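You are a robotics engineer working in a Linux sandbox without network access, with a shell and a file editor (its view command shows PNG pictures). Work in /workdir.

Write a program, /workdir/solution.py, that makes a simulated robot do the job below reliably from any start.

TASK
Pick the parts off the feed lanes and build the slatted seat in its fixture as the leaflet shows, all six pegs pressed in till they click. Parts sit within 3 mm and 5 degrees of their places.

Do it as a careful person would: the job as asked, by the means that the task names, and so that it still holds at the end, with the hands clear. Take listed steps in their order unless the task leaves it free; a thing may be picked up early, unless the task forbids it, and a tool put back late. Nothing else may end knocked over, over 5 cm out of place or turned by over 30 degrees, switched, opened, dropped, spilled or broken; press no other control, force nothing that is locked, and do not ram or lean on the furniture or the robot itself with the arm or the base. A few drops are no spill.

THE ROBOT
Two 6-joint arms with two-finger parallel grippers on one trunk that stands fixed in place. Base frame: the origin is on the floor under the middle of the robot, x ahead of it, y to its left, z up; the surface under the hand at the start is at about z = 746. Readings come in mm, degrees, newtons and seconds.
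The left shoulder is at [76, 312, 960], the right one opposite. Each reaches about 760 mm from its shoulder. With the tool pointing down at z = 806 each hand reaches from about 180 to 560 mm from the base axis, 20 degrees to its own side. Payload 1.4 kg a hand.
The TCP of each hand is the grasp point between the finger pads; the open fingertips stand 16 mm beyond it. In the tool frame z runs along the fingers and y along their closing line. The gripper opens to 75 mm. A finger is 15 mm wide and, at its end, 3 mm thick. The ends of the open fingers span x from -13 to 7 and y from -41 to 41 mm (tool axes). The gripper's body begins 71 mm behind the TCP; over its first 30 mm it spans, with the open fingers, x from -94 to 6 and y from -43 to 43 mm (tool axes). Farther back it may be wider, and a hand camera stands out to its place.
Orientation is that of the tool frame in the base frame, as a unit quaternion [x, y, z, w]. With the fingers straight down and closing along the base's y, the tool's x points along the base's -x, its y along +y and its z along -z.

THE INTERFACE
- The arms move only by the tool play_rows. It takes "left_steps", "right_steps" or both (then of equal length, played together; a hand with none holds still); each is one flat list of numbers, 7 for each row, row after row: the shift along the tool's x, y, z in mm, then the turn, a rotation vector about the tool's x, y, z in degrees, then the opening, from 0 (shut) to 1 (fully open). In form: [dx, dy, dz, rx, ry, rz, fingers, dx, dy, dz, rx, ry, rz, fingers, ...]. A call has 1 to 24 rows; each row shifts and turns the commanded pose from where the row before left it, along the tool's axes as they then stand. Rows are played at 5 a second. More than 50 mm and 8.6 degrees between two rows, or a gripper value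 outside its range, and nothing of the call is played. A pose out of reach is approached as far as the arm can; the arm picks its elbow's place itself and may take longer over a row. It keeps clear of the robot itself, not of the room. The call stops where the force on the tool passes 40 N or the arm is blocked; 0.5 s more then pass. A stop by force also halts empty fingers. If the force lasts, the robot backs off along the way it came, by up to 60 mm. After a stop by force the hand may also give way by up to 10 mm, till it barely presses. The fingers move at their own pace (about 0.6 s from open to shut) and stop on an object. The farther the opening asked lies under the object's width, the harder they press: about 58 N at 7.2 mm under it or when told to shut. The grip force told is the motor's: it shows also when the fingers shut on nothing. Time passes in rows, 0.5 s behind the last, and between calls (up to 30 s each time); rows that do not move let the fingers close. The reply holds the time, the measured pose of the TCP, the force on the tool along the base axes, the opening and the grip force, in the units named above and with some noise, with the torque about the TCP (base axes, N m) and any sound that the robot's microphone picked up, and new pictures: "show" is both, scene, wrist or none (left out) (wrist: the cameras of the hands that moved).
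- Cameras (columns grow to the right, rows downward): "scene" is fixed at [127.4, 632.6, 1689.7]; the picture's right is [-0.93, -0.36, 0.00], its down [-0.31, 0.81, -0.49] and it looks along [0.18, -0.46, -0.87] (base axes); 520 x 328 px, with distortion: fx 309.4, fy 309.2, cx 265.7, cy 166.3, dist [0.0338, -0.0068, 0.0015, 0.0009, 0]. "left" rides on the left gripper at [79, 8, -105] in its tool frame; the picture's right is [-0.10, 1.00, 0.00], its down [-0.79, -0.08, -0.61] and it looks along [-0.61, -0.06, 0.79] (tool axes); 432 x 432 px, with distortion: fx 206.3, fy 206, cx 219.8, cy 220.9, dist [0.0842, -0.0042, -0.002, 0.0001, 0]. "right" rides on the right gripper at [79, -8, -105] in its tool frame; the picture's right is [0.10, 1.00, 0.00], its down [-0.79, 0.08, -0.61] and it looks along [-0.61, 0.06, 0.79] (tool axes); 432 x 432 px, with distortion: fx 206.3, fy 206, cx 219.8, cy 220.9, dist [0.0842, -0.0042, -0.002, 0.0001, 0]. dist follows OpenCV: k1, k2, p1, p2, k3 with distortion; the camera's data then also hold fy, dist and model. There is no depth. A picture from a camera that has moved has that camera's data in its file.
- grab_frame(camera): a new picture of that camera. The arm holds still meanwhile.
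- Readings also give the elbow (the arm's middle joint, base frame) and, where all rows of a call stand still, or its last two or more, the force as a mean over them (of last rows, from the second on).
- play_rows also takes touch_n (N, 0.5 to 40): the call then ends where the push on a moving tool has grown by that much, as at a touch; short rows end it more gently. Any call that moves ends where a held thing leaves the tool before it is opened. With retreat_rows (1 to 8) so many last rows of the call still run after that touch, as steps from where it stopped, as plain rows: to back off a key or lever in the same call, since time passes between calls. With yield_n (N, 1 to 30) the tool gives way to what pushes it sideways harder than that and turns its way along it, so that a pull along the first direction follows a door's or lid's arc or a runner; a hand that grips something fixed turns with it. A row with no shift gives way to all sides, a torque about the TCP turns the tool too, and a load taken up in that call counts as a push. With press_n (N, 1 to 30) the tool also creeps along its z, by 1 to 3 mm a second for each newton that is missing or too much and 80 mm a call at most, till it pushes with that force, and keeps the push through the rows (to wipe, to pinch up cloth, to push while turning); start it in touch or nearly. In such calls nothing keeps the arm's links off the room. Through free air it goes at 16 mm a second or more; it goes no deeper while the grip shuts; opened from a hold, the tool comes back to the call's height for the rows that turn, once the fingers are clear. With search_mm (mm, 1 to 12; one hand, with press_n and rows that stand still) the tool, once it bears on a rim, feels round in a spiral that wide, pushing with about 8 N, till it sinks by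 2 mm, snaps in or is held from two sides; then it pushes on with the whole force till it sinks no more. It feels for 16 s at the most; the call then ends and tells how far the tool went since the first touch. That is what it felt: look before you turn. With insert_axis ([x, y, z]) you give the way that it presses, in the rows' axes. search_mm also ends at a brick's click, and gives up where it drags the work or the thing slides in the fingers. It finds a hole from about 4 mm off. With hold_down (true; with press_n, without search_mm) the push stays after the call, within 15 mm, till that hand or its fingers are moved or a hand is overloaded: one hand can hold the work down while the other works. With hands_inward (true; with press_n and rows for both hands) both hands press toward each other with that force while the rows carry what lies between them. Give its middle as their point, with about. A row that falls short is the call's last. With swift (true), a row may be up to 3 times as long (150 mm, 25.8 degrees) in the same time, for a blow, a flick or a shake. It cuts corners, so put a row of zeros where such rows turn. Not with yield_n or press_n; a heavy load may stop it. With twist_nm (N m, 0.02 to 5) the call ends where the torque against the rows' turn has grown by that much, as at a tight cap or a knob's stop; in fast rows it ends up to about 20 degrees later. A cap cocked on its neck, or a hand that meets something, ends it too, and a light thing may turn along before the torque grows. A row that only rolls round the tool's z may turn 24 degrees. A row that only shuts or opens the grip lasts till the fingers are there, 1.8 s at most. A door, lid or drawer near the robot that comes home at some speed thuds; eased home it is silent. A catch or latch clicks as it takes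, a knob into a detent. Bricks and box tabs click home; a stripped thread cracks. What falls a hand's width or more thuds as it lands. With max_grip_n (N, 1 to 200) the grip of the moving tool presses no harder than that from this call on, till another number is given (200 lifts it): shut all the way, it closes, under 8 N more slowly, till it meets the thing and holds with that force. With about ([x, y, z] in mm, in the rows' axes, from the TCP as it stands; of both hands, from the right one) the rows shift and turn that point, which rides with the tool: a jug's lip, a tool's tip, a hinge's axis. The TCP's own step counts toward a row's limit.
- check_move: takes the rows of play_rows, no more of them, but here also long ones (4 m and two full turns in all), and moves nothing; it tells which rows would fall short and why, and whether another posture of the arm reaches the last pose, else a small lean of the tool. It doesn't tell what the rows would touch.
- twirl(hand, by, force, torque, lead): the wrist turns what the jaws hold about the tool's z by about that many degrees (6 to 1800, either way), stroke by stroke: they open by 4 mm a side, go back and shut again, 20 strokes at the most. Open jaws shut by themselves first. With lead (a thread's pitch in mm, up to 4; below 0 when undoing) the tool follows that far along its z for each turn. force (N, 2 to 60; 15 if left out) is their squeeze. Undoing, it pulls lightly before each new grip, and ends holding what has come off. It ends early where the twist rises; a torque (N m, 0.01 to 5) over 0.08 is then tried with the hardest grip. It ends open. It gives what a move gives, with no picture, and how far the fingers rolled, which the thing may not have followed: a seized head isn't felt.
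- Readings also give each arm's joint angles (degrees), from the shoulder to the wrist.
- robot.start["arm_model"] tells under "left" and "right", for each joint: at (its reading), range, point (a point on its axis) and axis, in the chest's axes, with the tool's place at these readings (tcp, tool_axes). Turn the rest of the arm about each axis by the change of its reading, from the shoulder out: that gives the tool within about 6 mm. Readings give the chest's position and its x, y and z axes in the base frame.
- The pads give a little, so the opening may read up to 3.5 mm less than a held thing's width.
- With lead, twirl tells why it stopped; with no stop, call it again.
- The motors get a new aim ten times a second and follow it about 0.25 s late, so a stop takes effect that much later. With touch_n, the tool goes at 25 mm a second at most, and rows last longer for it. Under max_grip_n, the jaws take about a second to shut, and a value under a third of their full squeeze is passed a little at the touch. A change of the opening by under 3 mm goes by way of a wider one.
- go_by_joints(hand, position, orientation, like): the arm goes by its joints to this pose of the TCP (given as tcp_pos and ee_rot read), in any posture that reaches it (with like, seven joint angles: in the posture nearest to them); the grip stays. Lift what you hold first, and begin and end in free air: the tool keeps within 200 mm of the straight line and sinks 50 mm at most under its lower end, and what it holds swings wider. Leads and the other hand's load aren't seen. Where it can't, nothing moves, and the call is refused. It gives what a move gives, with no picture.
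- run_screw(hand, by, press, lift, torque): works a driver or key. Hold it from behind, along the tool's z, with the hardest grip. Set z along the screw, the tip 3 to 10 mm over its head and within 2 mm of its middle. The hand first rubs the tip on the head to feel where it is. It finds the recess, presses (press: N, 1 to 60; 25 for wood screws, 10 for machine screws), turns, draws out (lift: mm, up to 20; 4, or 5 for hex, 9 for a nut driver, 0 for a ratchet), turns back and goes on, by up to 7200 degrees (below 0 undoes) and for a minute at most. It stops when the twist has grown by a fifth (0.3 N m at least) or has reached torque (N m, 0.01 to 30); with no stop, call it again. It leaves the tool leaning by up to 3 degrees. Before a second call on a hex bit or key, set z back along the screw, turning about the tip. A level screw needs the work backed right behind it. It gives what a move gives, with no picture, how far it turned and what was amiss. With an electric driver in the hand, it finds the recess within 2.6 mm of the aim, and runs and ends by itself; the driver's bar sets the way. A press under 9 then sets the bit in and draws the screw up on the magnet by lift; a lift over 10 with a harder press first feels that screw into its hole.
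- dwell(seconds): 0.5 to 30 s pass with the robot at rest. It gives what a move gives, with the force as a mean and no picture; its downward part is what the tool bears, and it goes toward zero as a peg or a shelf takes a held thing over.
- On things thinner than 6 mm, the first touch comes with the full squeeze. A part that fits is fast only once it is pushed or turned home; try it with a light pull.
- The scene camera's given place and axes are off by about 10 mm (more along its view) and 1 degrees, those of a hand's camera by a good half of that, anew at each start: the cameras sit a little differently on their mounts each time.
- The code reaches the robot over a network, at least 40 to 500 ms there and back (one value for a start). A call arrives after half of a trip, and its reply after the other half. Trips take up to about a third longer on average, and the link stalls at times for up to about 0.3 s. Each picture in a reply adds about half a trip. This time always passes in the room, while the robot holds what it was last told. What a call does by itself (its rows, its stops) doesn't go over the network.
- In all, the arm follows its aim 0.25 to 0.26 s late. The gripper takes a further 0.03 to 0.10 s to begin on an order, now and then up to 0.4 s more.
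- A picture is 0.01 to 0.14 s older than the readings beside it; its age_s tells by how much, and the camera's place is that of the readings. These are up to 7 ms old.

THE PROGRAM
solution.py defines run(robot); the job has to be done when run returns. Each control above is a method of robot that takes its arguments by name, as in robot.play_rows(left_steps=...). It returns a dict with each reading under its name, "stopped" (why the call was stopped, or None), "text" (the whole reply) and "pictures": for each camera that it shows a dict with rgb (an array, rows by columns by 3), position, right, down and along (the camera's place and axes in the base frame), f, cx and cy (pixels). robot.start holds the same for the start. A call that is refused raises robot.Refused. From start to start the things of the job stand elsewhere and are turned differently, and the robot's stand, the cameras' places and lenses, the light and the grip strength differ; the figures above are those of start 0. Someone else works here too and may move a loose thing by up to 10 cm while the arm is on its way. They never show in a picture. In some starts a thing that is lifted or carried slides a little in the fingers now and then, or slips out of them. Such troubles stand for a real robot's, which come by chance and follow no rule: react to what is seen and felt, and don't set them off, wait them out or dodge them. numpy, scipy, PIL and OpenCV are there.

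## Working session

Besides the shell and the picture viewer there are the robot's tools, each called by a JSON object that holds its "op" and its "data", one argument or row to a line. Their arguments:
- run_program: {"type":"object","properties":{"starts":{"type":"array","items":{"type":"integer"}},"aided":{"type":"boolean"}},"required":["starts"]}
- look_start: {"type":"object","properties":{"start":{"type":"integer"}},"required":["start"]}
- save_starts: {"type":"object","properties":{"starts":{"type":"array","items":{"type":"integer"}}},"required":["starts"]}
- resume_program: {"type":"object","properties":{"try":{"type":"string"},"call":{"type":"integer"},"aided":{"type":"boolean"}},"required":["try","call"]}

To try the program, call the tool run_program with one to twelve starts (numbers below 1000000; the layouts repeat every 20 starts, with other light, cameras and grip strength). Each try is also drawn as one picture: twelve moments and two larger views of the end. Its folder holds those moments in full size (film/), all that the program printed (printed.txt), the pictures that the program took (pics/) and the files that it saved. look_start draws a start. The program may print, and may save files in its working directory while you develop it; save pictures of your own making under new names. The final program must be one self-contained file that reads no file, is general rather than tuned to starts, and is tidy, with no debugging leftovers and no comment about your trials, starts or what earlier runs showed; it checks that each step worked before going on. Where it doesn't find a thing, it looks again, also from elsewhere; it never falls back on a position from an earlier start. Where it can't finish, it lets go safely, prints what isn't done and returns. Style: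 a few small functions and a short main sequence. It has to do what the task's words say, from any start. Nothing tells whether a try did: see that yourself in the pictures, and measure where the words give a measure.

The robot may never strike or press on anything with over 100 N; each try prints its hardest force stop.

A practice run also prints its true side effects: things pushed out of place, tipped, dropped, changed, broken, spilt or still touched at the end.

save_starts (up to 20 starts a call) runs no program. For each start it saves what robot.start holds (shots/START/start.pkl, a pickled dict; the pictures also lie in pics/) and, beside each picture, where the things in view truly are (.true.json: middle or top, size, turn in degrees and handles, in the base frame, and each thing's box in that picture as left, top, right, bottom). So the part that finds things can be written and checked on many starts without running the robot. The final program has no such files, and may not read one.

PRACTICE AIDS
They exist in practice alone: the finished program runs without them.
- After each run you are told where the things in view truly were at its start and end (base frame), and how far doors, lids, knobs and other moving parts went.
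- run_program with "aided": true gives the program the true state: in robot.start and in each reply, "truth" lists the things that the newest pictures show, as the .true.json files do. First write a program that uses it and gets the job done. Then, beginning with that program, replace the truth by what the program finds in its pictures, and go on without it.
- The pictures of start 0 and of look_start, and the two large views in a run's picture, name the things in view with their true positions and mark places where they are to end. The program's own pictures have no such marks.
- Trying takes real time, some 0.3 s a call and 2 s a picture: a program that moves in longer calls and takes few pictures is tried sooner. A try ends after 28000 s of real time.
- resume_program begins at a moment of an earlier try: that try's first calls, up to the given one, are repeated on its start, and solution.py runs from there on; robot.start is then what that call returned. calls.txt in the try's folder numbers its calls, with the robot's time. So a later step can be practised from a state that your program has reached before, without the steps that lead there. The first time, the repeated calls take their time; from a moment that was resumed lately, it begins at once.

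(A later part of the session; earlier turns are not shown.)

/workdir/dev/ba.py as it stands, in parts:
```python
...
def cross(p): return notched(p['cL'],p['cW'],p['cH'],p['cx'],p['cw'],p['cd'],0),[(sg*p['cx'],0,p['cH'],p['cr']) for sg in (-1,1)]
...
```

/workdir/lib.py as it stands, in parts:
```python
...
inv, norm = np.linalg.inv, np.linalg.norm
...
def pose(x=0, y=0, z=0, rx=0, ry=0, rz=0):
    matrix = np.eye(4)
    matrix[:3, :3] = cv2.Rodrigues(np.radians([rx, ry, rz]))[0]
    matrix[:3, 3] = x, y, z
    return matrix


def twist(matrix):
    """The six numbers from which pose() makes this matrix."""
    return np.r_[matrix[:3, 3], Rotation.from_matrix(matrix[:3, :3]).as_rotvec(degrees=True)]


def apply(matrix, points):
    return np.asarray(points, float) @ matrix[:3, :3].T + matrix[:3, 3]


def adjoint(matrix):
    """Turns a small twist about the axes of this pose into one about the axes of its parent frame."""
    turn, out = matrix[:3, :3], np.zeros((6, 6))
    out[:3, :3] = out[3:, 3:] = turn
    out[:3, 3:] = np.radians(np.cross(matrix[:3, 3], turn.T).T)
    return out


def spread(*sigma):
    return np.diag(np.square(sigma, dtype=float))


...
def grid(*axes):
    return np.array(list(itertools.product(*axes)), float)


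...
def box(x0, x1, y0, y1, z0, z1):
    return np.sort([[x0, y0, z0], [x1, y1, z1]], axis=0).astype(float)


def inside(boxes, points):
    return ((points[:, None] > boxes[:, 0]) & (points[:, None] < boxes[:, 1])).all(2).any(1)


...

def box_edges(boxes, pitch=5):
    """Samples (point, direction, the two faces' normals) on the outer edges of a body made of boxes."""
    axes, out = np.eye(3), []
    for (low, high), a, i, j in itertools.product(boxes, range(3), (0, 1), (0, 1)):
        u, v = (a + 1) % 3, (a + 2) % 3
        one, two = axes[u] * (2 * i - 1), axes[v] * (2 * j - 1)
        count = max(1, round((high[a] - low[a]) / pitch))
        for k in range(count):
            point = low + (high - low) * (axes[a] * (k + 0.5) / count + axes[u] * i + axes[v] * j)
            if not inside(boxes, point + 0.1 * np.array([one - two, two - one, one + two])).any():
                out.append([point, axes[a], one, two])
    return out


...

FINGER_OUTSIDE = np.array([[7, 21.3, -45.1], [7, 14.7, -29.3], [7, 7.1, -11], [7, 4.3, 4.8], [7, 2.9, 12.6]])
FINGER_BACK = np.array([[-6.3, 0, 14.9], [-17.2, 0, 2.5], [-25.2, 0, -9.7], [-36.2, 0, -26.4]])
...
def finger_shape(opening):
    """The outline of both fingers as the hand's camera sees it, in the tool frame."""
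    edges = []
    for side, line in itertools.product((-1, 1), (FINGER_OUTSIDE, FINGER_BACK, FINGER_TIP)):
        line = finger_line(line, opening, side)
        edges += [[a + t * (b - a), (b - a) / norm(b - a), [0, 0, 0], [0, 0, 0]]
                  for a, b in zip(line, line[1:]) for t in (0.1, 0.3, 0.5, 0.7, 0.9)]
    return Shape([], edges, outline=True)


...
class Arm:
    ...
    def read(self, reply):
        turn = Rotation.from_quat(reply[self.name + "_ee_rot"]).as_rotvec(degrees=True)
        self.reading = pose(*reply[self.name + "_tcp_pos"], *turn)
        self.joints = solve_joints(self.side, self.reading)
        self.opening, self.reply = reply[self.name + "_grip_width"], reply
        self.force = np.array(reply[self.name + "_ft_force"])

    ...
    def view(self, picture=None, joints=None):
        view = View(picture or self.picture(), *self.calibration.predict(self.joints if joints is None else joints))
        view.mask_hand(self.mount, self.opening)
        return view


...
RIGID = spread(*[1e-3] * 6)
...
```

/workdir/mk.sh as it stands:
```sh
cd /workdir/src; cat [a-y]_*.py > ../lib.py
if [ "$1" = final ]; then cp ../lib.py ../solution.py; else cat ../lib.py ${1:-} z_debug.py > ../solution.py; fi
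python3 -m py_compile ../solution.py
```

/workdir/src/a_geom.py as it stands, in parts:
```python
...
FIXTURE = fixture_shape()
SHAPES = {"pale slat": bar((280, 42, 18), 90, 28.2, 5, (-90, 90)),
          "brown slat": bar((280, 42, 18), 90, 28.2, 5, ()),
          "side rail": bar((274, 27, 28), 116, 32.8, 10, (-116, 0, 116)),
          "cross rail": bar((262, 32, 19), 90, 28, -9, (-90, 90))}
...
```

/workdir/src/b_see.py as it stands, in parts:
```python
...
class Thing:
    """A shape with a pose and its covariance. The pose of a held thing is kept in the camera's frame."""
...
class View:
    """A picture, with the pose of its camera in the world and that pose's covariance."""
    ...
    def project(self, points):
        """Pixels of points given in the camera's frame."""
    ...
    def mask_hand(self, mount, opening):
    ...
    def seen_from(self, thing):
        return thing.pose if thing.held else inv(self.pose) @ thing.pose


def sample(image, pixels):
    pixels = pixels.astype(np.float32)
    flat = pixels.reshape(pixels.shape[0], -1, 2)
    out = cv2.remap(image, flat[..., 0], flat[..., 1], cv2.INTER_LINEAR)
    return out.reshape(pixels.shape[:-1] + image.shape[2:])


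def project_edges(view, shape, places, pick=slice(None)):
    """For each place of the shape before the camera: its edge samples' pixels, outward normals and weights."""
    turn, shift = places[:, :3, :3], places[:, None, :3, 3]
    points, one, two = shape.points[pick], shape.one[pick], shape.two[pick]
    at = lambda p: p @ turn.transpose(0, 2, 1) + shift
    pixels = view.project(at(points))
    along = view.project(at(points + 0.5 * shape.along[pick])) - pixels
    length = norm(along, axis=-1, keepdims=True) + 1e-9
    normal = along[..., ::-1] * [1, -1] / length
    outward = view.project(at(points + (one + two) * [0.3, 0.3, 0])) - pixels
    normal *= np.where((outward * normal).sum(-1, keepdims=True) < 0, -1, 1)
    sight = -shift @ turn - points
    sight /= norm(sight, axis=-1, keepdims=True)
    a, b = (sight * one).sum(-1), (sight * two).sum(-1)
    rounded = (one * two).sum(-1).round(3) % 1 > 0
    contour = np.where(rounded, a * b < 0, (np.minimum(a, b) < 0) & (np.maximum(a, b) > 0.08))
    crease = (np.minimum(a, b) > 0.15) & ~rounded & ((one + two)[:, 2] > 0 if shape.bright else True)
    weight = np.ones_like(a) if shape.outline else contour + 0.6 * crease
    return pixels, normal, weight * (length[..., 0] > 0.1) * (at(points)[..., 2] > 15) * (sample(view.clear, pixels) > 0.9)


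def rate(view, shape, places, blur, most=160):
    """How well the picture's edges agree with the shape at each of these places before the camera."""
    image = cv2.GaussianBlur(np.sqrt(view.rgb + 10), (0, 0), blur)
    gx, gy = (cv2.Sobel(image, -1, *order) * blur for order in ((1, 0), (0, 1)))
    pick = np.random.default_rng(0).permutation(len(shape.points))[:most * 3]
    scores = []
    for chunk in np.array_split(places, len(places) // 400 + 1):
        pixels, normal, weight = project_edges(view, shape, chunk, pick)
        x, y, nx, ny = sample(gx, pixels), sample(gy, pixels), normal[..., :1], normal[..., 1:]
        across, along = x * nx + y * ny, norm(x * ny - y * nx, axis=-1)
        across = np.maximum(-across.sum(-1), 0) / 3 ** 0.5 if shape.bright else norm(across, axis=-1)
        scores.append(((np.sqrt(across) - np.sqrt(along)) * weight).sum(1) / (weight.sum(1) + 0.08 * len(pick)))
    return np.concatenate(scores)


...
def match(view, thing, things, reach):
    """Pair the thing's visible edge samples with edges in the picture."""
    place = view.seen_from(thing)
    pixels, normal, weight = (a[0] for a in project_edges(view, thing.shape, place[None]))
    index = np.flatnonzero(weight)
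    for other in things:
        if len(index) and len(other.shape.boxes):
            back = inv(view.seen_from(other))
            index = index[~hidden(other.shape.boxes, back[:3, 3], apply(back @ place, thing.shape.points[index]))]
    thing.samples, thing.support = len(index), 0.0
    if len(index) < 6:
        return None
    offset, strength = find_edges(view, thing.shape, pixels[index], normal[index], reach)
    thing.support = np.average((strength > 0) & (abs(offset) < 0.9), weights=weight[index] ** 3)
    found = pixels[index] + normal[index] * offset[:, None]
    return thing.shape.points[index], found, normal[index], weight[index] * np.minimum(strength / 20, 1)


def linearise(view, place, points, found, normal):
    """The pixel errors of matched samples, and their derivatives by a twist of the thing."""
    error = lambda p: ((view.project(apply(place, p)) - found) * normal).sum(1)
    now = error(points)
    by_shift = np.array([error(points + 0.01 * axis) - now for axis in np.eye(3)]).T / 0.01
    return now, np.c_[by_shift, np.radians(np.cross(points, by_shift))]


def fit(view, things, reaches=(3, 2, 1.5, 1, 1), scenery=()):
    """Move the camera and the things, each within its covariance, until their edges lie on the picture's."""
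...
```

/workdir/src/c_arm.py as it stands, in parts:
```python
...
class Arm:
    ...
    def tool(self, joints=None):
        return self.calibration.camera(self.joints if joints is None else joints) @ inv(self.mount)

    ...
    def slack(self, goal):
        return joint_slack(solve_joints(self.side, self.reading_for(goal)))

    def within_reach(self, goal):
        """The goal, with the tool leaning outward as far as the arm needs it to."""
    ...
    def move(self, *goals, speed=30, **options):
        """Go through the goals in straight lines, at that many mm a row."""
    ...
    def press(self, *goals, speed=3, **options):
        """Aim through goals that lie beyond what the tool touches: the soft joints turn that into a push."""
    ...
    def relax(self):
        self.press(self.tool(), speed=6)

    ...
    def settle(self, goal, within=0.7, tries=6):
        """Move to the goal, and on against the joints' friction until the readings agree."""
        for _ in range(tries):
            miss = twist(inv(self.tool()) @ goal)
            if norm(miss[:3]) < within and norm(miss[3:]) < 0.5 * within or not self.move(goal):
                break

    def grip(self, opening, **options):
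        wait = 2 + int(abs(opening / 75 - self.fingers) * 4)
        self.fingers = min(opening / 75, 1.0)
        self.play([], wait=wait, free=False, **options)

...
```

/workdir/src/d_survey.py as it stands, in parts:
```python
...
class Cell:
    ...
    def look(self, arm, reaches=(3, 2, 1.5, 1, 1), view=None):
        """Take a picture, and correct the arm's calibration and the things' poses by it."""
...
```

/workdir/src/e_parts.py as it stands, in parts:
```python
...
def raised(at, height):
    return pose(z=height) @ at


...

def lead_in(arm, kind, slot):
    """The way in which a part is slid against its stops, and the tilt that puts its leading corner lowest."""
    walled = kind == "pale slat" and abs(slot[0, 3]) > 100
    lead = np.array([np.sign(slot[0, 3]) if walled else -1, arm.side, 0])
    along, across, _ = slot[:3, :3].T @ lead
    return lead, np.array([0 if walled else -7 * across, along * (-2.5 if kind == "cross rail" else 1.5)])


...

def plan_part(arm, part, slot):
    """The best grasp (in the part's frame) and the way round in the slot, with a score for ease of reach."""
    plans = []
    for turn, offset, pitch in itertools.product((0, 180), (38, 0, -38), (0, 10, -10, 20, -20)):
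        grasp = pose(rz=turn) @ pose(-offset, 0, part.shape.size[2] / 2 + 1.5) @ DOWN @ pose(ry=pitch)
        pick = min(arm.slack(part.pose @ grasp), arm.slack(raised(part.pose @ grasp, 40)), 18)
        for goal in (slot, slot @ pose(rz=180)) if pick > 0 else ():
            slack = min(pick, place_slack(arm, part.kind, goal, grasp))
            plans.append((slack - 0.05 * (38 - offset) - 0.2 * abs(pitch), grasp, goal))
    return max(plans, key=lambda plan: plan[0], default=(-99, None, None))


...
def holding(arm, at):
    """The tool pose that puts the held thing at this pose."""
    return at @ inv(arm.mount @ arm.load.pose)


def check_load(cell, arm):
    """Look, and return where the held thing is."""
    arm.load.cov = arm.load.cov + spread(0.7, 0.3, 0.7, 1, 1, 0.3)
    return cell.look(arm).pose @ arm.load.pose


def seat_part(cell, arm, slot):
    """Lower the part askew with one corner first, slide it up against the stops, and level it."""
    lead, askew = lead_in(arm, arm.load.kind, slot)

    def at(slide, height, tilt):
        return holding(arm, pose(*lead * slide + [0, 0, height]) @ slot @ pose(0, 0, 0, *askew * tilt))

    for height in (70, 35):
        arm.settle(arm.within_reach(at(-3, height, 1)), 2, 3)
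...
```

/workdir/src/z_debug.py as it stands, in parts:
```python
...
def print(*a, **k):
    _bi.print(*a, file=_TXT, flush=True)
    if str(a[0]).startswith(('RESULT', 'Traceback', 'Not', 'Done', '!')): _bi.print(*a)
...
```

View /workdir/v/a.png

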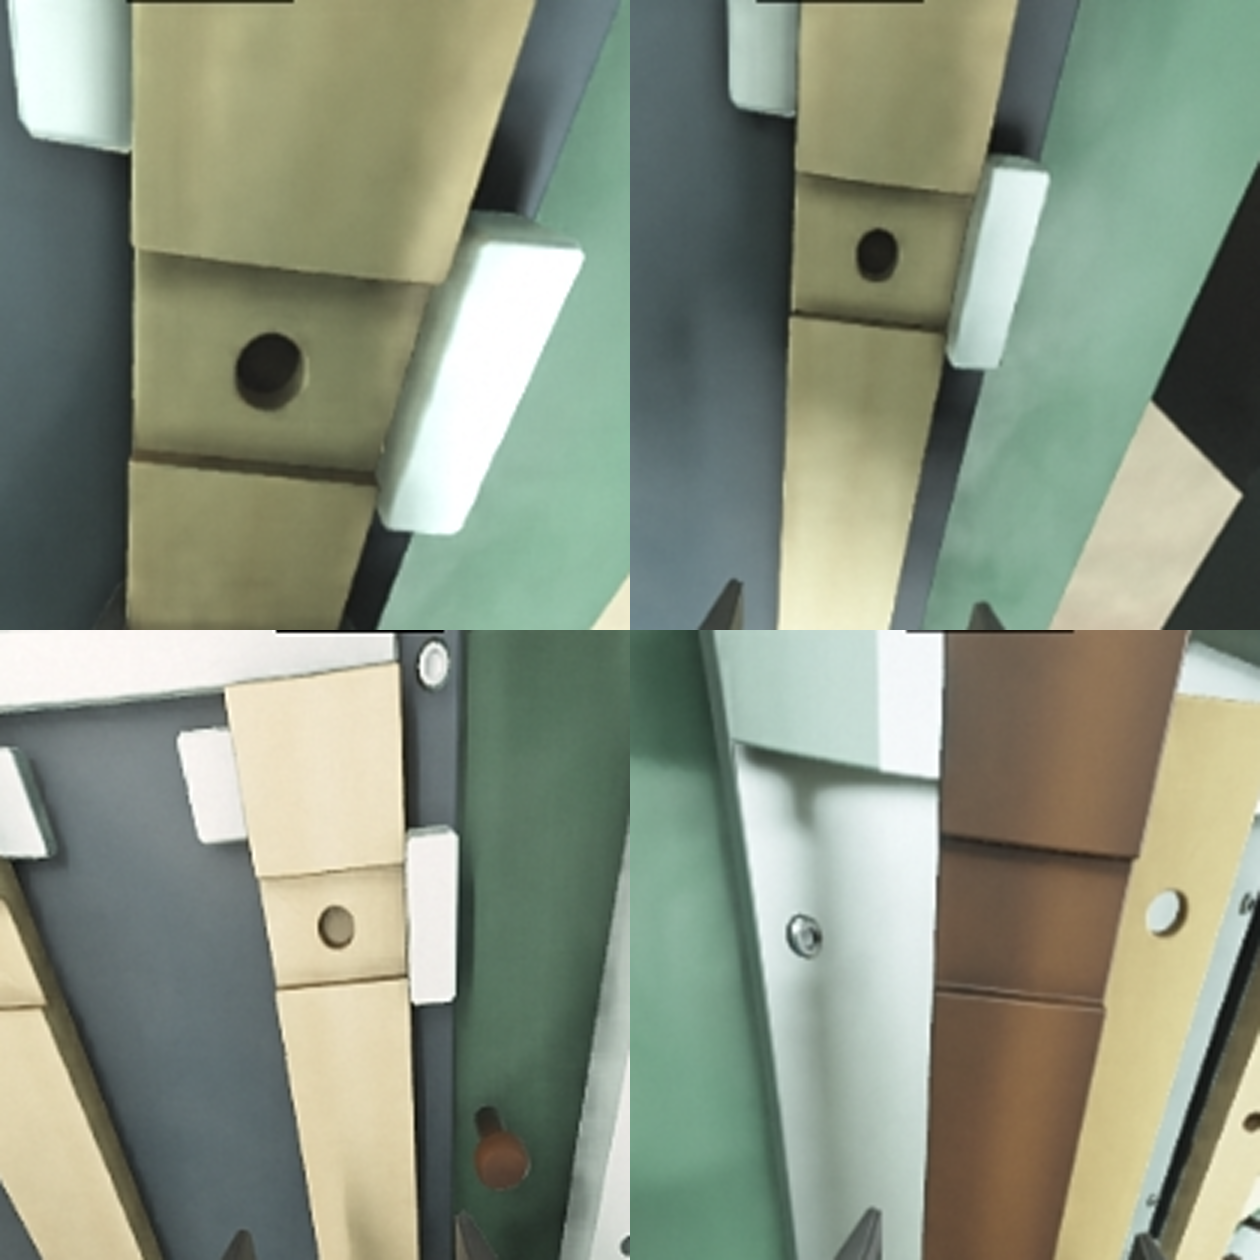

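```bash
cd /workdir && python3 - <<'EOF'
s=open('src/a_geom.py').read()
a=s.index('def box_edges'); b=s.index('FINGER_OUTSIDE =')
s=s[:a]+'''def box_edges(boxes, fillet, pitch=5):
    """Samples on the outer edges of a body made of boxes: point, direction, the two faces' normals, fillet."""
    axes, out = np.eye(3), []
    for (low, high), a, i, j in itertools.product(boxes, range(3), (0, 1), (0, 1)):
        u, v = (a + 1) % 3, (a + 2) % 3
        one, two = axes[u] * (2 * i - 1), axes[v] * (2 * j - 1)
        count = max(1, round((high[a] - low[a]) / pitch))
        for k in range(count):
            point = low + (high - low) * (axes[a] * (k + 0.5) / count + axes[u] * i + axes[v] * j)
            if not inside(boxes, point + 0.1 * np.array([one - two, two - one, one + two])).any():
                out.append((point, axes[a], one, two, fillet))
    return out


def rim_edges(x, z, radius, face=1, fillet=0, count=14):
    """Samples round a level circle: the mouth of a hole, or with a fillet the end of a cylinder."""
    out = []
    for angle in np.arange(count) * 2 * np.pi / count:
        radial, up = np.array([np.cos(angle), np.sin(angle), 0]), np.array([0, 0, face])
        out.append(([x, 0, z] + radius * radial, np.cross([0, 0, 1], radial), up, radial if fillet else up, fillet))
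    return out


def outline_edge(point, along, radius=0):
    """A sample that is in sight from all sides: on a plain line, or on the flank of a cylinder round it."""
    return point, along, np.zeros(3), np.zeros(3), radius


class Shape:
    def __init__(self, boxes, edges, bright=False):
        self.boxes, self.bright = np.array(boxes).reshape(-1, 2, 3), bright
        self.points, self.along, self.one, self.two, self.fillet = (np.array(column, float) for column in zip(*edges))


def bar(size, notch_at, notch_width, notch_depth, holes, fillet=0.5):
    """A part along x with two notches in its top, or with a negative depth in its underside."""
    length, width, height = np.array(size) / 2
    cuts = [-length, *np.sort([s * notch_at + t * notch_width / 2 for s in (-1, 1) for t in (-1, 1)]), length]
    thin = (-height, height - notch_depth) if notch_depth > 0 else (-height - notch_depth, height)
    boxes = np.array([box(a, b, -width, width, *(thin if k % 2 else (-height, height)))
                      for k, (a, b) in enumerate(zip(cuts, cuts[1:]))])
    rims = [rim_edges(x, thin[1] if abs(x) == notch_at else height, 5.2) for x in holes]
    shape = Shape(boxes, box_edges(boxes, fillet) + sum(rims, []))
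    shape.size, shape.holes = np.array(size, float), holes
    shape.corners = grid((-length, length), (-width, width), (-height, height))
    return shape


def fixture_shape():
    boxes = []
    for s in (-1, 1):
        boxes += [box(x - 7, x + 7, s * 112.8, s * 133.4, 0, 8.4) for x in (-87, -29, 29, 87)]
        boxes += [box(s * 138, s * 150.3, y - 19.7, y + 19.7, 0, 23.5) for y in (-90, 90)]
        boxes += [box(-136.4, 136.4, s * 141, s * 152.8, 0, 8.2)]
    return Shape(boxes, box_edges(np.array(boxes), 1, 4), bright=True)


'''+s[b:]
s=s.replace('''        edges += [[a + t * (b - a), (b - a) / norm(b - a), [0, 0, 0], [0, 0, 0]]
                  for a, b in zip(line, line[1:]) for t in (0.1, 0.3, 0.5, 0.7, 0.9)]
    return Shape([], edges, outline=True)''','''        edges += [outline_edge(a + t * (b - a), unit(b - a))
                  for a, b in zip(line, line[1:]) for t in (0.1, 0.3, 0.5, 0.7, 0.9)]
    return Shape([], edges)''')
s=s.replace('''def apply(matrix''','''def unit(vectors):
    return vectors / (norm(vectors, axis=-1, keepdims=True) + 1e-9)


def apply(matrix''')
open('src/a_geom.py','w').write(s)

s=open('src/b_see.py').read()
a=s.index('def project_edges'); b=s.index('def rate')
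s=s[:a]+'''def project_edges(view, shape, places, pick=slice(None)):
    """For each place of the shape before the camera: its edge samples, their pixels, outward normals and weights."""
    turn, shift = places[:, :3, :3], places[:, None, :3, 3]
    along, one, two, corner = shape.along[pick], shape.one[pick], shape.two[pick], (shape.one + shape.two)[pick]
    sight = unit(-shift @ turn - shape.points[pick])
    least, most = np.sort([(sight * one).sum(-1), (sight * two).sum(-1)], axis=0)
    contour = (least < 0) & (most > 0.08) | ~corner.any(1)
    crease = (least > 0.15) & (corner[:, 2] > 0 if shape.bright else True)
    aside = unit(np.cross(along, sight))
    aside *= np.where((aside * corner).sum(-1, keepdims=True) < 0, -1, 1)
    points = shape.points[pick] + shape.fillet[pick, None] * (np.where(crease[..., None], unit(corner), aside) - corner)
    at = lambda p: p @ turn.transpose(0, 2, 1) + shift
    pixels = view.project(at(points))
    step, outward = (view.project(at(points + way)) - pixels for way in (0.5 * along, corner * [0.3, 0.3, 0]))
    normal = unit(step)[..., ::-1] * [1, -1]
    normal *= np.where((outward * normal).sum(-1, keepdims=True) < 0, -1, 1)
    in_sight = (norm(step, axis=-1) > 0.1) & (at(points)[..., 2] > 15) & (sample(view.clear, pixels) > 0.9)
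    return points, pixels, normal, (contour + 0.6 * crease) * in_sight


'''+s[b:]
s=s.replace("        pixels, normal, weight = project_edges(view, shape, chunk, pick)","        _, pixels, normal, weight = project_edges(view, shape, chunk, pick)")
s=s.replace("    pixels, normal, weight = (a[0] for a in project_edges","    points, pixels, normal, weight = (a[0] for a in project_edges")
s=s.replace("return thing.shape.points[index], found,","return points[index], found,")
open('src/b_see.py','w').write(s)
EOF
sh mk.sh
mkdir -p dev && cat > dev/common.py <<'EOF'
import sys,pickle,numpy as np,cv2
sys.path.insert(0,'/workdir')
import lib
from lib import *
np.set_printoptions(suppress=True,precision=2,linewidth=200)
def load(run): return pickle.load(open(f'/workdir/runs/{run}/log.pkl','rb'))
def mkview(l,cov=None):
    K=l['lens']; v=View(dict(rgb=l['rgb'],f=K[0,0],fy=K[1,1],cx=K[0,2],cy=K[1,2],dist=l['dist']),l['pose'].copy(),spread(1.5,1.5,1.5,.3,.3,.3) if cov is None else cov)
    v.mask_hand(l['mount'],l['opening']); return v
def draw(view, things, sc=2):
    im = cv2.resize(view.rgb[..., ::-1].astype('u1'), None, fx=sc, fy=sc, interpolation=cv2.INTER_CUBIC)
    for th in things:
        m = match(view, th, things, 1)
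        if m:
            for p, z, w in zip(view.project(apply(view.seen_from(th), m[0])), m[1], m[3]):
                cv2.circle(im, tuple((((p + .5) * sc - .5) * 16).astype(int)), 14, (0, 200, 0) if w > 0 and norm(p - z) < .9 else (0, 0, 255), -1, cv2.LINE_AA, 4)
    return im
EOF
cat > dev/ba2.py <<'EOF'
# joint fit of model dimensions over many logged views (camera and things marginalised per view)
from common import *
names='sx sy0 sy1 sz bx0 bx1 by bz rx ry0 ry1 rz ff  L W H gw gd pf hr  sL sW sH snw snd cL cW cH cnw cnd'.split()
p=np.array([7,112.8,133.4,8.4,138,150.3,19.7,23.5,136.4,141,152.8,8.2,1, 280,42,18,28.2,5,.5,5.2, 274,27,28,32.8,10, 262,32,19,28,9.])
sig=np.array([1]*13+[.2,.05,.1,1,1,.5,1, .3,.05,.2,1,1, .3,.05,.2,1,1])
p0=p.copy()
import lib
def build(p):
    d=dict(zip(names,p)); B=[]
    for s in (-1,1):
        B+=[box(x-d['sx'],x+d['sx'],s*d['sy0'],s*d['sy1'],0,d['sz']) for x in (-87,-29,29,87)]
        B+=[box(s*d['bx0'],s*d['bx1'],y-d['by'],y+d['by'],0,d['bz']) for y in (-90,90)]
        B+=[box(-d['rx'],d['rx'],s*d['ry0'],s*d['ry1'],0,d['rz'])]
    out={'fixture':Shape(B,box_edges(np.array(B),d['ff'],4),bright=True)}
    orig=lib.rim_edges
    lib.rim_edges=lambda x,z,r: orig(x,z,d['hr'])
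    out['pale slat']=bar((d['L'],d['W'],d['H']),90,d['gw'],d['gd'],(-90,90),d['pf'])
    out['brown slat']=bar((d['L'],d['W'],d['H']),90,d['gw'],d['gd'],(),d['pf'])
    out['side rail']=bar((d['sL'],d['sW'],d['sH']),116,d['snw'],d['snd'],(-116,0,116),d['pf'])
    out['cross rail']=bar((d['cL'],d['cW'],d['cH']),90,d['cnw'],-d['cnd'],(-90,90),d['pf'])
    lib.rim_edges=orig
    return out
logs=[l for r in sys.argv[1:] for l in load(r)[:70]]
for it in range(4):
    S=build(p); D=[]
    for k in range(len(p)):
        for e in (.02,-.02):
            q=p.copy(); q[k]+=e; Sk=build(q)
            if all(len(Sk[n].points)==len(S[n].points) for n in S): break
        D.append((Sk,e))
    H=np.diag(1/sig**2)*30; g=H@(p-p0); tot=0;cnt=0; dev=[]
    for l in logs:
        v=mkview(l); ths=[]
        for kind,at,held,sup in l['things']:
            cov=RIGID if kind=='fixture' else spread(2,2,2,2,1,1)
            if not held and kind!='fixture':
                t=twist(at)
                if abs(t[1])>170: # on the lane: truth
                    ys=np.array([478,343,-259,-394,208,267,-200,407,-330]); at=pose(0,ys[abs(ys-t[1]).argmin()],{'side rail':39.3,'cross rail':38}.get(kind,41.1),rx=45); cov=spread(.3,.3,.2,.2,.05,.05)
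                elif kind=='pale slat':
                    at=pose(t[0],t[1],9,rz=t[5]); cov=spread(.7,.7,.05,.05,.02,.2)
            ths.append(Thing(kind,S[kind],at.copy(),cov,held))
        pri=[inv(i.cov) for i in [v]+ths]; first=[inv(i.pose) for i in [v]+ths]
        fit(v,ths,(2,1.5,1,1))
        n=6*len(pri); A=np.zeros((n+len(p),)*2); b=np.zeros(n+len(p))
        for k,i in enumerate([v]+ths):
            o=np.arange(6)+6*k; A[np.ix_(o,o)]+=pri[k]; b[o]+=pri[k]@twist(first[k]@i.pose)
            if not k: continue
            m=match(v,i,ths,1)
            if not m: continue
            place=v.seen_from(i); err,sl=linearise(v,place,*m[:3])
            P=project_edges(v,i.shape,place[None])[0][0]
            idx=np.array([np.argmin(abs(P-q).sum(1)) for q in m[0]])
            J=np.array([(project_edges(v,Sk[i.kind],place[None],idx)[0][0]-m[0])/e if not np.array_equal(Sk[i.kind].points,i.shape.points) or Sk[i.kind].fillet[0]!=i.shape.fillet[0] else np.zeros((len(idx),3)) for Sk,e in D])
            J[abs(J)>3]=0
            Jp=np.einsum('pnk,nk->np',J,sl[:,:3])
            sl=np.c_[-sl@adjoint(inv(place))*(not i.held),sl,Jp]; w=m[3]/(1+(2*err)**2); both=np.r_[0:6,o,n:n+len(p)]
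            A[np.ix_(both,both)]+=sl.T@(sl*w[:,None]); b[both]+=sl.T@(w*err); tot+=(w*err**2).sum(); cnt+=w.sum()
        K=A[n:,:n]@inv(A[:n,:n]); H+=A[n:,n:]-K@A[:n,n:]; g+=b[n:]-K@b[:n]
    p=p-np.linalg.solve(H,g)
    print(it,round((tot/cnt)**.5,3),round(cnt),' '.join(f'{a}={x:.2f}' for a,x in zip(names,p)),flush=True)
EOF
cd dev && time python3 ba2.py 008_start1
```

```text
0 0.32 18183 sx=7.20 sy0=112.51 sy1=133.52 sz=8.36 bx0=137.69 bx1=150.63 by=19.62 bz=23.63 rx=136.49 ry0=140.89 ry1=152.97 rz=8.29 ff=0.96 L=279.97 W=41.99 H=17.97 gw=28.03 gd=5.11 pf=0.60 hr=5.30 sL=274.01 sW=27.01 sH=28.05 snw=32.69 snd=9.90 cL=261.99 cW=32.00 cH=18.99 cnw=27.87 cnd=9.02
1 0.293 19040 sx=7.31 sy0=112.35 sy1=133.62 sz=8.36 bx0=137.62 bx1=150.79 by=19.65 bz=23.68 rx=136.50 ry0=140.77 ry1=153.04 rz=8.34 ff=1.04 L=279.97 W=41.99 H=17.97 gw=27.97 gd=5.15 pf=0.63 hr=5.34 sL=274.01 sW=27.01 sH=28.05 snw=32.67 snd=9.87 cL=261.99 cW=32.00 cH=19.00 cnw=27.84 cnd=9.02
2 0.284 19306 sx=7.41 sy0=112.27 sy1=133.74 sz=8.36 bx0=137.58 bx1=150.89 by=19.69 bz=23.69 rx=136.49 ry0=140.62 ry1=153.04 rz=8.38 ff=1.15 L=279.97 W=41.99 H=17.96 gw=27.95 gd=5.17 pf=0.64 hr=5.36 sL=274.01 sW=27.01 sH=28.05 snw=32.67 snd=9.85 cL=261.99 cW=32.00 cH=19.00 cnw=27.83 cnd=9.02
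3 0.279 19454 sx=7.46 sy0=112.24 sy1=133.83 sz=8.36 bx0=137.56 bx1=150.96 by=19.72 bz=23.69 rx=136.49 ry0=140.48 ry1=153.00 rz=8.41 ff=1.22 L=279.97 W=41.99 H=17.96 gw=27.95 gd=5.17 pf=0.64 hr=5.37 sL=274.01 sW=27.01 sH=28.05 snw=32.67 snd=9.86 cL=261.99 cW=32.00 cH=19.00 cnw=27.83 cnd=9.02
real	0m43.029s
user	0m43.732s
sys	0m0.140s
```

```bash
cd /workdir/dev && sed -i 's/^p=np.array(.*/p=np.array([7.5,112.1,134,8.3,137.5,151.2,19.8,23.7,136.5,140.4,153,8.4,1.5, 280,42,18,28,5.1,.6,5.4, 274,27,28,32.8,10, 262,32,19,28,9.])/; s/load(r)\[:70\]/load(r)[:62]/' ba2.py && python3 ba2.py 008_start1
```

```text
0 0.281 17547 sx=7.63 sy0=112.07 sy1=134.02 sz=8.41 bx0=137.38 bx1=151.14 by=19.89 bz=23.73 rx=136.55 ry0=140.28 ry1=153.06 rz=8.54 ff=1.75 L=279.98 W=42.00 H=17.97 gw=27.94 gd=5.15 pf=0.65 hr=5.37 sL=274.02 sW=27.01 sH=28.04 snw=32.70 snd=9.90 cL=262.00 cW=32.00 cH=19.00 cnw=27.87 cnd=9.01
1 0.276 17690 sx=7.66 sy0=112.06 sy1=134.02 sz=8.43 bx0=137.36 bx1=151.13 by=19.91 bz=23.72 rx=136.55 ry0=140.25 ry1=153.07 rz=8.57 ff=1.78 L=279.98 W=42.00 H=17.97 gw=27.92 gd=5.16 pf=0.66 hr=5.36 sL=274.02 sW=27.01 sH=28.04 snw=32.68 snd=9.86 cL=262.00 cW=32.00 cH=19.00 cnw=27.84 cnd=9.01
2 0.275 17704 sx=7.67 sy0=112.06 sy1=134.02 sz=8.44 bx0=137.36 bx1=151.13 by=19.92 bz=23.72 rx=136.55 ry0=140.25 ry1=153.06 rz=8.58 ff=1.79 L=279.98 W=42.00 H=17.97 gw=27.91 gd=5.17 pf=0.67 hr=5.36 sL=274.02 sW=27.01 sH=28.04 snw=32.68 snd=9.86 cL=262.00 cW=32.00 cH=19.00 cnw=27.83 cnd=9.01
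3 0.275 17705 sx=7.67 sy0=112.06 sy1=134.01 sz=8.44 bx0=137.36 bx1=151.12 by=19.92 bz=23.72 rx=136.55 ry0=140.25 ry1=153.06 rz=8.59 ff=1.79 L=279.98 W=42.00 H=17.97 gw=27.91 gd=5.17 pf=0.67 hr=5.35 sL=274.02 sW=27.01 sH=28.04 snw=32.68 snd=9.86 cL=262.00 cW=32.00 cH=19.00 cnw=27.83 cnd=9.01
```

```bash
cd /workdir && python3 - <<'EOF'
s=open('src/a_geom.py').read()
s=s.replace('box(x - 7, x + 7, s * 112.8, s * 133.4, 0, 8.4)','box(x - 7.7, x + 7.7, s * 112, s * 134, 0, 8.4)')
s=s.replace('box(s * 138, s * 150.3, y - 19.7, y + 19.7, 0, 23.5)','box(s * 137.4, s * 151.1, y - 20, y + 20, 0, 23.7)')
s=s.replace('box(-136.4, 136.4, s * 141, s * 152.8, 0, 8.2)','box(-136.5, 136.5, s * 140.3, s * 153, 0, 8.6)')
s=s.replace('box_edges(np.array(boxes), 1, 4)','box_edges(np.array(boxes), 1.8, 4)')
s=s.replace('holes, fillet=0.5):','holes):').replace('box_edges(boxes, fillet) + sum','box_edges(boxes, 0.7) + sum').replace('height, 5.2)','height, 5.35)')
s=s.replace('90, 28.2, 5,','90, 28, 5,').replace('116, 32.8, 10,','116, 33, 10,')
open('src/a_geom.py','w').write(s)

s=open('src/e_parts.py').read()
a=s.index('def lead_in'); b=s.index('def plan_part')
s=s[:a]+'''def way_in(kind, slot, flip=1):
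    """How a part gets into its slot: two stages, each a pose to set it down at and the axis to slide it along.

    A pose is a twist in the slot's frame. The part is tilted so that it cannot slide past its stop.
    """
    lead = [flip, flip, 0] if kind == "side rail" else [-1, flip, 0]
    if kind == "pale slat" and abs(slot[0, 3]) > 100:
        lead[0], stages = np.sign(slot[0, 3]), [((-2.5, -3.5, 0, 4, 0, 0), 1), ((-2.5, 5, 0, 2, 2, 0), 0)]
    elif kind == "cross rail":
        stages = [((-3, -3, 10, -7, 0, 0), 1), ((-3, 4, 2, 0, -2.5, 0), 0)]
    else:
        stages = [((-2.5, -3, 0, -7, 2, 0), 0), ((4, -3, -5, -7, 0, 0), 1)]
    along, across, _ = slot[:3, :3].T @ lead
    signs = np.array([along, across, 1, across, along, 1])
    return [(start * signs, np.eye(6)[axis] * signs) for start, axis in stages]


def place_slack(arm, kind, slot, grasp):
    return min(arm.slack(raised(at @ grasp, 25)) for at in (slot, slot @ pose(*way_in(kind, slot)[0][0])))


'''+s[b:]
a=s.index('def seat_part'); b=s.index('def build')
s=s[:a]+'''def work_in(cell, arm, slot, flip):
    """Set the held part down beside its place, slide it up against two stops in turn, and press it home."""
    stages, up = way_in(arm.load.kind, slot, flip), np.eye(6)[2]
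    at = lambda place: holding(arm, slot @ pose(*place))
    for height, within in ((45, 2), (22, 1.5), (20, 1)):
        arm.settle(arm.within_reach(at(stages[0][0] + height * up)), within, 4)
        print("hover", twist(inv(slot) @ check_load(cell, arm)))
    arm.settle(at(stages[0][0] + 17 * up), 1, 3)
    for start, way in stages:
        arm.press(at(start))
        print("down", twist(inv(slot) @ check_load(cell, arm)), arm.force)
        here = twist(inv(slot) @ arm.tool() @ arm.mount @ arm.load.pose)
        arm.press(*(at(here + way * min(3 * k, 12) + up * (-4, 1)[k % 2]) for k in range(1, 8)))
        print("slid", twist(inv(slot) @ check_load(cell, arm)), arm.force)
    arm.press(at(8 * way - 8 * up), at(-16 * up))
    print("level", twist(inv(slot) @ check_load(cell, arm)), arm.force)
    arm.press(*(at(6 * way * side - 16 * up) for side in (1, -1, 1, -1, 0)), speed=6)
    print("wiggled", twist(inv(slot) @ check_load(cell, arm)), arm.force)
    arm.relax()
    miss = twist(inv(slot) @ check_load(cell, arm))
    print("relaxed", miss, arm.force)
    return miss[2] < 2


def seat_part(cell, arm, slot):
    arm.move(arm.within_reach(holding(arm, raised(slot, 80))))
    check_load(cell, arm)
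    for flip in (1, -1, 1, -1):
        if work_in(cell, arm, slot, flip):
            break
        print("! retry")
        arm.move(raised(arm.tool(), 30), speed=6)
    now = arm.tool() @ arm.mount @ arm.load.pose
    arm.grip(arm.load.shape.size[1] + 9)
    part, arm.load = Thing(arm.load.kind, arm.load.shape, now, spread(1, 1, 2, 2, 1.5, 0.5)), None
    cell.placed.append(part)
    arm.move(raised(arm.tool(), 20), speed=7)
    arm.move(arm.within_reach(raised(arm.tool(), 70)))
    cell.look(arm)
    print("RESULT", part.kind, twist(inv(slot) @ part.pose))


'''+s[b:]
open('src/e_parts.py','w').write(s)
EOF
sh mk.sh
```

```text
(no output)
```

{"op": "run_program", "data": {
  "starts": [1,2,0],
  "aided": true
}}

```text
start 1: the program ran to its end; ended at 757 s after 583 calls; force stops 0; side effects: none; picture: runs/009_start1/film.png
truly, at the start (base frame, mm): pale seat slat middle [380.0, 528.0, 791.0], turned 0.0 degrees; brown seat slat middle [380.0, 393.0, 791.0], turned 0.0 degrees; pale seat slat middle [380.0, -209.0, 791.0], turned 0.0 degrees; brown seat slat middle [380.0, -344.0, 791.0], turned 0.0 degrees; pale seat slat middle [380.0, 258.0, 791.0], turned 0.0 degrees; square side rail middle [380.0, 317.0, 789.0], turned 0.0 degrees; square side rail middle [380.0, -150.0, 789.0], turned 0.0 degrees; flat cross rail middle [380.0, 457.0, 788.0], turned 0.0 degrees; flat cross rail middle [380.0, -280.0, 788.0], turned 0.0 degrees; brown peg middle [624.0, 262.0, 762.0], turned 38.0 degrees; brown peg middle [592.0, -143.0, 762.0], turned 34.0 degrees; brown peg middle [648.0, 6.0, 762.0], turned -39.0 degrees; brown peg middle [581.0, 251.0, 762.0], turned 68.0 degrees; brown peg middle [547.0, -12.0, 762.0], turned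 31.0 degrees; brown peg middle [547.0, 68.0, 762.0], turned -145.0 degrees
truly, at the end (base frame, mm): pale seat slat middle [496.0, 50.0, 759.0], turned -90.0 degrees; brown seat slat middle [438.0, 50.0, 759.0], turned -90.0 degrees; pale seat slat middle [264.0, 50.0, 759.0], turned 90.0 degrees; brown seat slat middle [322.0, 50.0, 759.0], turned 90.0 degrees; pale seat slat middle [380.0, 50.0, 759.0], turned 90.0 degrees; square side rail middle [380.0, 140.0, 777.0], turned 0.0 degrees; square side rail middle [380.0, -39.0, 777.0], turned 0.0 degrees; flat cross rail middle [496.0, 50.0, 781.0], turned -90.0 degrees; flat cross rail middle [264.0, 51.0, 781.0], turned 90.0 degrees; brown peg middle [592.0, -143.0, 762.0], turned 34.0 degrees; brown peg middle [648.0, 6.0, 762.0], turned -39.0 degrees; brown peg middle [581.0, 251.0, 762.0], turned 68.0 degrees; brown peg middle [547.0, -12.0, 762.0], turned 31.0 degrees; brown peg middle [547.0, 68.0, 762.0], turned -145.0 degrees; leaflet middle [774.0, 50.0, 873.0], turned -90.0 degrees
! retry
RESULT pale slat [ 0.15 -0.2  -0.06 -0.1   0.03 -0.04]
RESULT pale slat [ 0.   -0.34 -0.54 -0.08 -0.03  0.03]
RESULT pale slat [ 0.44  0.31 -0.82  0.28 -0.29 -0.08]
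RESULT brown slat [ 0.02  0.13 -0.22 -0.55  0.2   0.21]
! retry
RESULT brown slat [-0.01  0.39  0.21  0.59  0.28 -0.12]
! retry
RESULT side rail [-0.42  0.47  1.38  0.6   0.63 -0.12]
RESULT side rail [ 0.01 -0.07  0.87  0.01  0.2   0.02]
RESULT cross rail [ 0.52  0.36  0.86  0.34  0.27 -0.01]
RESULT cross rail [-0.66 -0.36  0.92 -0.49  0.89 -0.15]

start 2: the program ran to its end; ended at 679 s after 569 calls; force stops 0; side effects: none; picture: runs/009_start2/film.png
truly, at the start (base frame, mm): pale seat slat middle [330.0, 528.0, 791.0], turned 0.0 degrees; brown seat slat middle [330.0, 393.0, 791.0], turned 0.0 degrees; pale seat slat middle [330.0, -209.0, 791.0], turned 0.0 degrees; brown seat slat middle [330.0, -344.0, 791.0], turned 0.0 degrees; pale seat slat middle [330.0, 258.0, 791.0], turned 0.0 degrees; square side rail middle [330.0, 317.0, 789.0], turned 0.0 degrees; square side rail middle [330.0, -150.0, 789.0], turned 0.0 degrees; flat cross rail middle [330.0, 457.0, 788.0], turned 0.0 degrees; flat cross rail middle [330.0, -280.0, 788.0], turned 0.0 degrees; brown peg middle [548.0, 291.0, 762.0], turned 142.0 degrees; brown peg middle [650.0, 336.0, 762.0], turned 101.0 degrees; brown peg middle [568.0, -124.0, 762.0], turned -171.0 degrees; brown peg middle [500.0, 14.0, 762.0], turned -154.0 degrees; brown peg middle [560.0, -247.0, 762.0], turned -26.0 degrees; brown peg middle [539.0, 231.0, 762.0], turned 46.0 degrees; leaflet middle [723.0, -9.0, 873.0], turned -91.0 degrees
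truly, at the end (base frame, mm): pale seat slat middle [446.0, 50.0, 759.0], turned -90.0 degrees; brown seat slat middle [388.0, 50.0, 759.0], turned -90.0 degrees; pale seat slat middle [214.0, 50.0, 759.0], turned 90.0 degrees; brown seat slat middle [272.0, 50.0, 759.0], turned 90.0 degrees; pale seat slat middle [330.0, 50.0, 759.0], turned 90.0 degrees; square side rail middle [330.0, 141.0, 777.0], turned 0.0 degrees; square side rail middle [330.0, -39.0, 777.0], turned 0.0 degrees; flat cross rail middle [446.0, 51.0, 781.0], turned -90.0 degrees; flat cross rail middle [214.0, 51.0, 781.0], turned 90.0 degrees; brown peg middle [568.0, -124.0, 762.0], turned -171.0 degrees; brown peg middle [500.0, 14.0, 762.0], turned -154.0 degrees; brown peg middle [560.0, -247.0, 762.0], turned -26.0 degrees; leaflet middle [723.0, -9.0, 873.0], turned -91.0 degrees
RESULT pale slat [ 0.21 -0.11 -0.25 -0.99 -0.27 -0.04]
! retry
! retry
RESULT pale slat [ 0.32  0.17 -0.58 -0.04 -0.01 -0.01]
RESULT pale slat [-0.52  0.36 -0.02  0.24  0.21 -0.  ]
RESULT brown slat [-0.12 -0.02  0.48  0.03  0.34 -0.02]
RESULT brown slat [ 0.18  0.4  -0.9   0.56 -0.19  0.11]
RESULT side rail [-0.13  0.45  0.99  0.84  0.69 -0.12]
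RESULT side rail [ 0.47 -0.19  0.9  -0.47  0.36  0.  ]
RESULT cross rail [ 0.49 -0.29  0.32 -0.62 -0.03 -0.24]
RESULT cross rail [-0.77 -0.22  1.8  -0.16  1.29 -0.06]

start 0: the program ran to its end; ended at 644 s after 556 calls; force stops 0; side effects: none; picture: runs/009_start0/film.png
truly, at the start (base frame, mm): pale seat slat middle [330.0, 528.0, 791.0], turned 0.0 degrees; brown seat slat middle [330.0, 393.0, 791.0], turned 0.0 degrees; pale seat slat middle [330.0, -209.0, 791.0], turned 0.0 degrees; brown seat slat middle [330.0, -344.0, 791.0], turned 0.0 degrees; pale seat slat middle [330.0, 258.0, 791.0], turned 0.0 degrees; square side rail middle [330.0, 317.0, 789.0], turned 0.0 degrees; square side rail middle [330.0, -150.0, 789.0], turned 0.0 degrees; flat cross rail middle [330.0, 457.0, 788.0], turned 0.0 degrees; flat cross rail middle [330.0, -280.0, 788.0], turned 0.0 degrees; brown peg middle [501.0, 176.0, 762.0], turned 150.0 degrees; brown peg middle [569.0, 284.0, 762.0], turned 46.0 degrees; brown peg middle [542.0, 375.0, 762.0], turned 168.0 degrees; brown peg middle [595.0, -173.0, 762.0], turned -25.0 degrees; brown peg middle [542.0, -138.0, 762.0], turned 94.0 degrees; brown peg middle [555.0, -179.0, 762.0], turned -107.0 degrees; leaflet middle [724.0, 50.0, 873.0], turned -90.0 degrees
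truly, at the end (base frame, mm): pale seat slat middle [446.0, 50.0, 759.0], turned -90.0 degrees; brown seat slat middle [388.0, 50.0, 759.0], turned -90.0 degrees; pale seat slat middle [214.0, 50.0, 759.0], turned 90.0 degrees; brown seat slat middle [272.0, 50.0, 759.0], turned 90.0 degrees; pale seat slat middle [330.0, 50.0, 759.0], turned 90.0 degrees; square side rail middle [330.0, 140.0, 777.0], turned 0.0 degrees; square side rail middle [330.0, -40.0, 777.0], turned 0.0 degrees; flat cross rail middle [446.0, 49.0, 781.0], turned -90.0 degrees; flat cross rail middle [214.0, 51.0, 781.0], turned 90.0 degrees; brown peg middle [501.0, 176.0, 762.0], turned 150.0 degrees; brown peg middle [569.0, 284.0, 762.0], turned 46.0 degrees; brown peg middle [542.0, 375.0, 762.0], turned 168.0 degrees; leaflet middle [724.0, 50.0, 873.0], turned -90.0 degrees
RESULT pale slat [ 0.05 -0.46 -0.22 -0.79 -0.23 -0.04]
RESULT pale slat [ 0.35 -0.13 -0.63 -0.02 -0.04 -0.  ]
RESULT pale slat [-0.18  0.29 -0.46  0.02 -0.08 -0.04]
RESULT brown slat [ 0.07  0.29 -0.36  0.4   0.34  0.12]
RESULT brown slat [ 0.15  0.06 -0.96  0.37 -0.18  0.06]
RESULT side rail [-0.39  0.7   0.99  0.6   0.44  0.04]
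RESULT side rail [ 0.13  0.01  0.59 -0.21  0.11  0.02]
RESULT cross rail [ 0.7   0.17  0.63  0.1   0.27 -0.26]
! retry
RESULT cross rail [ 0.63 -0.1   0.01  0.06  0.42  0.09]
```

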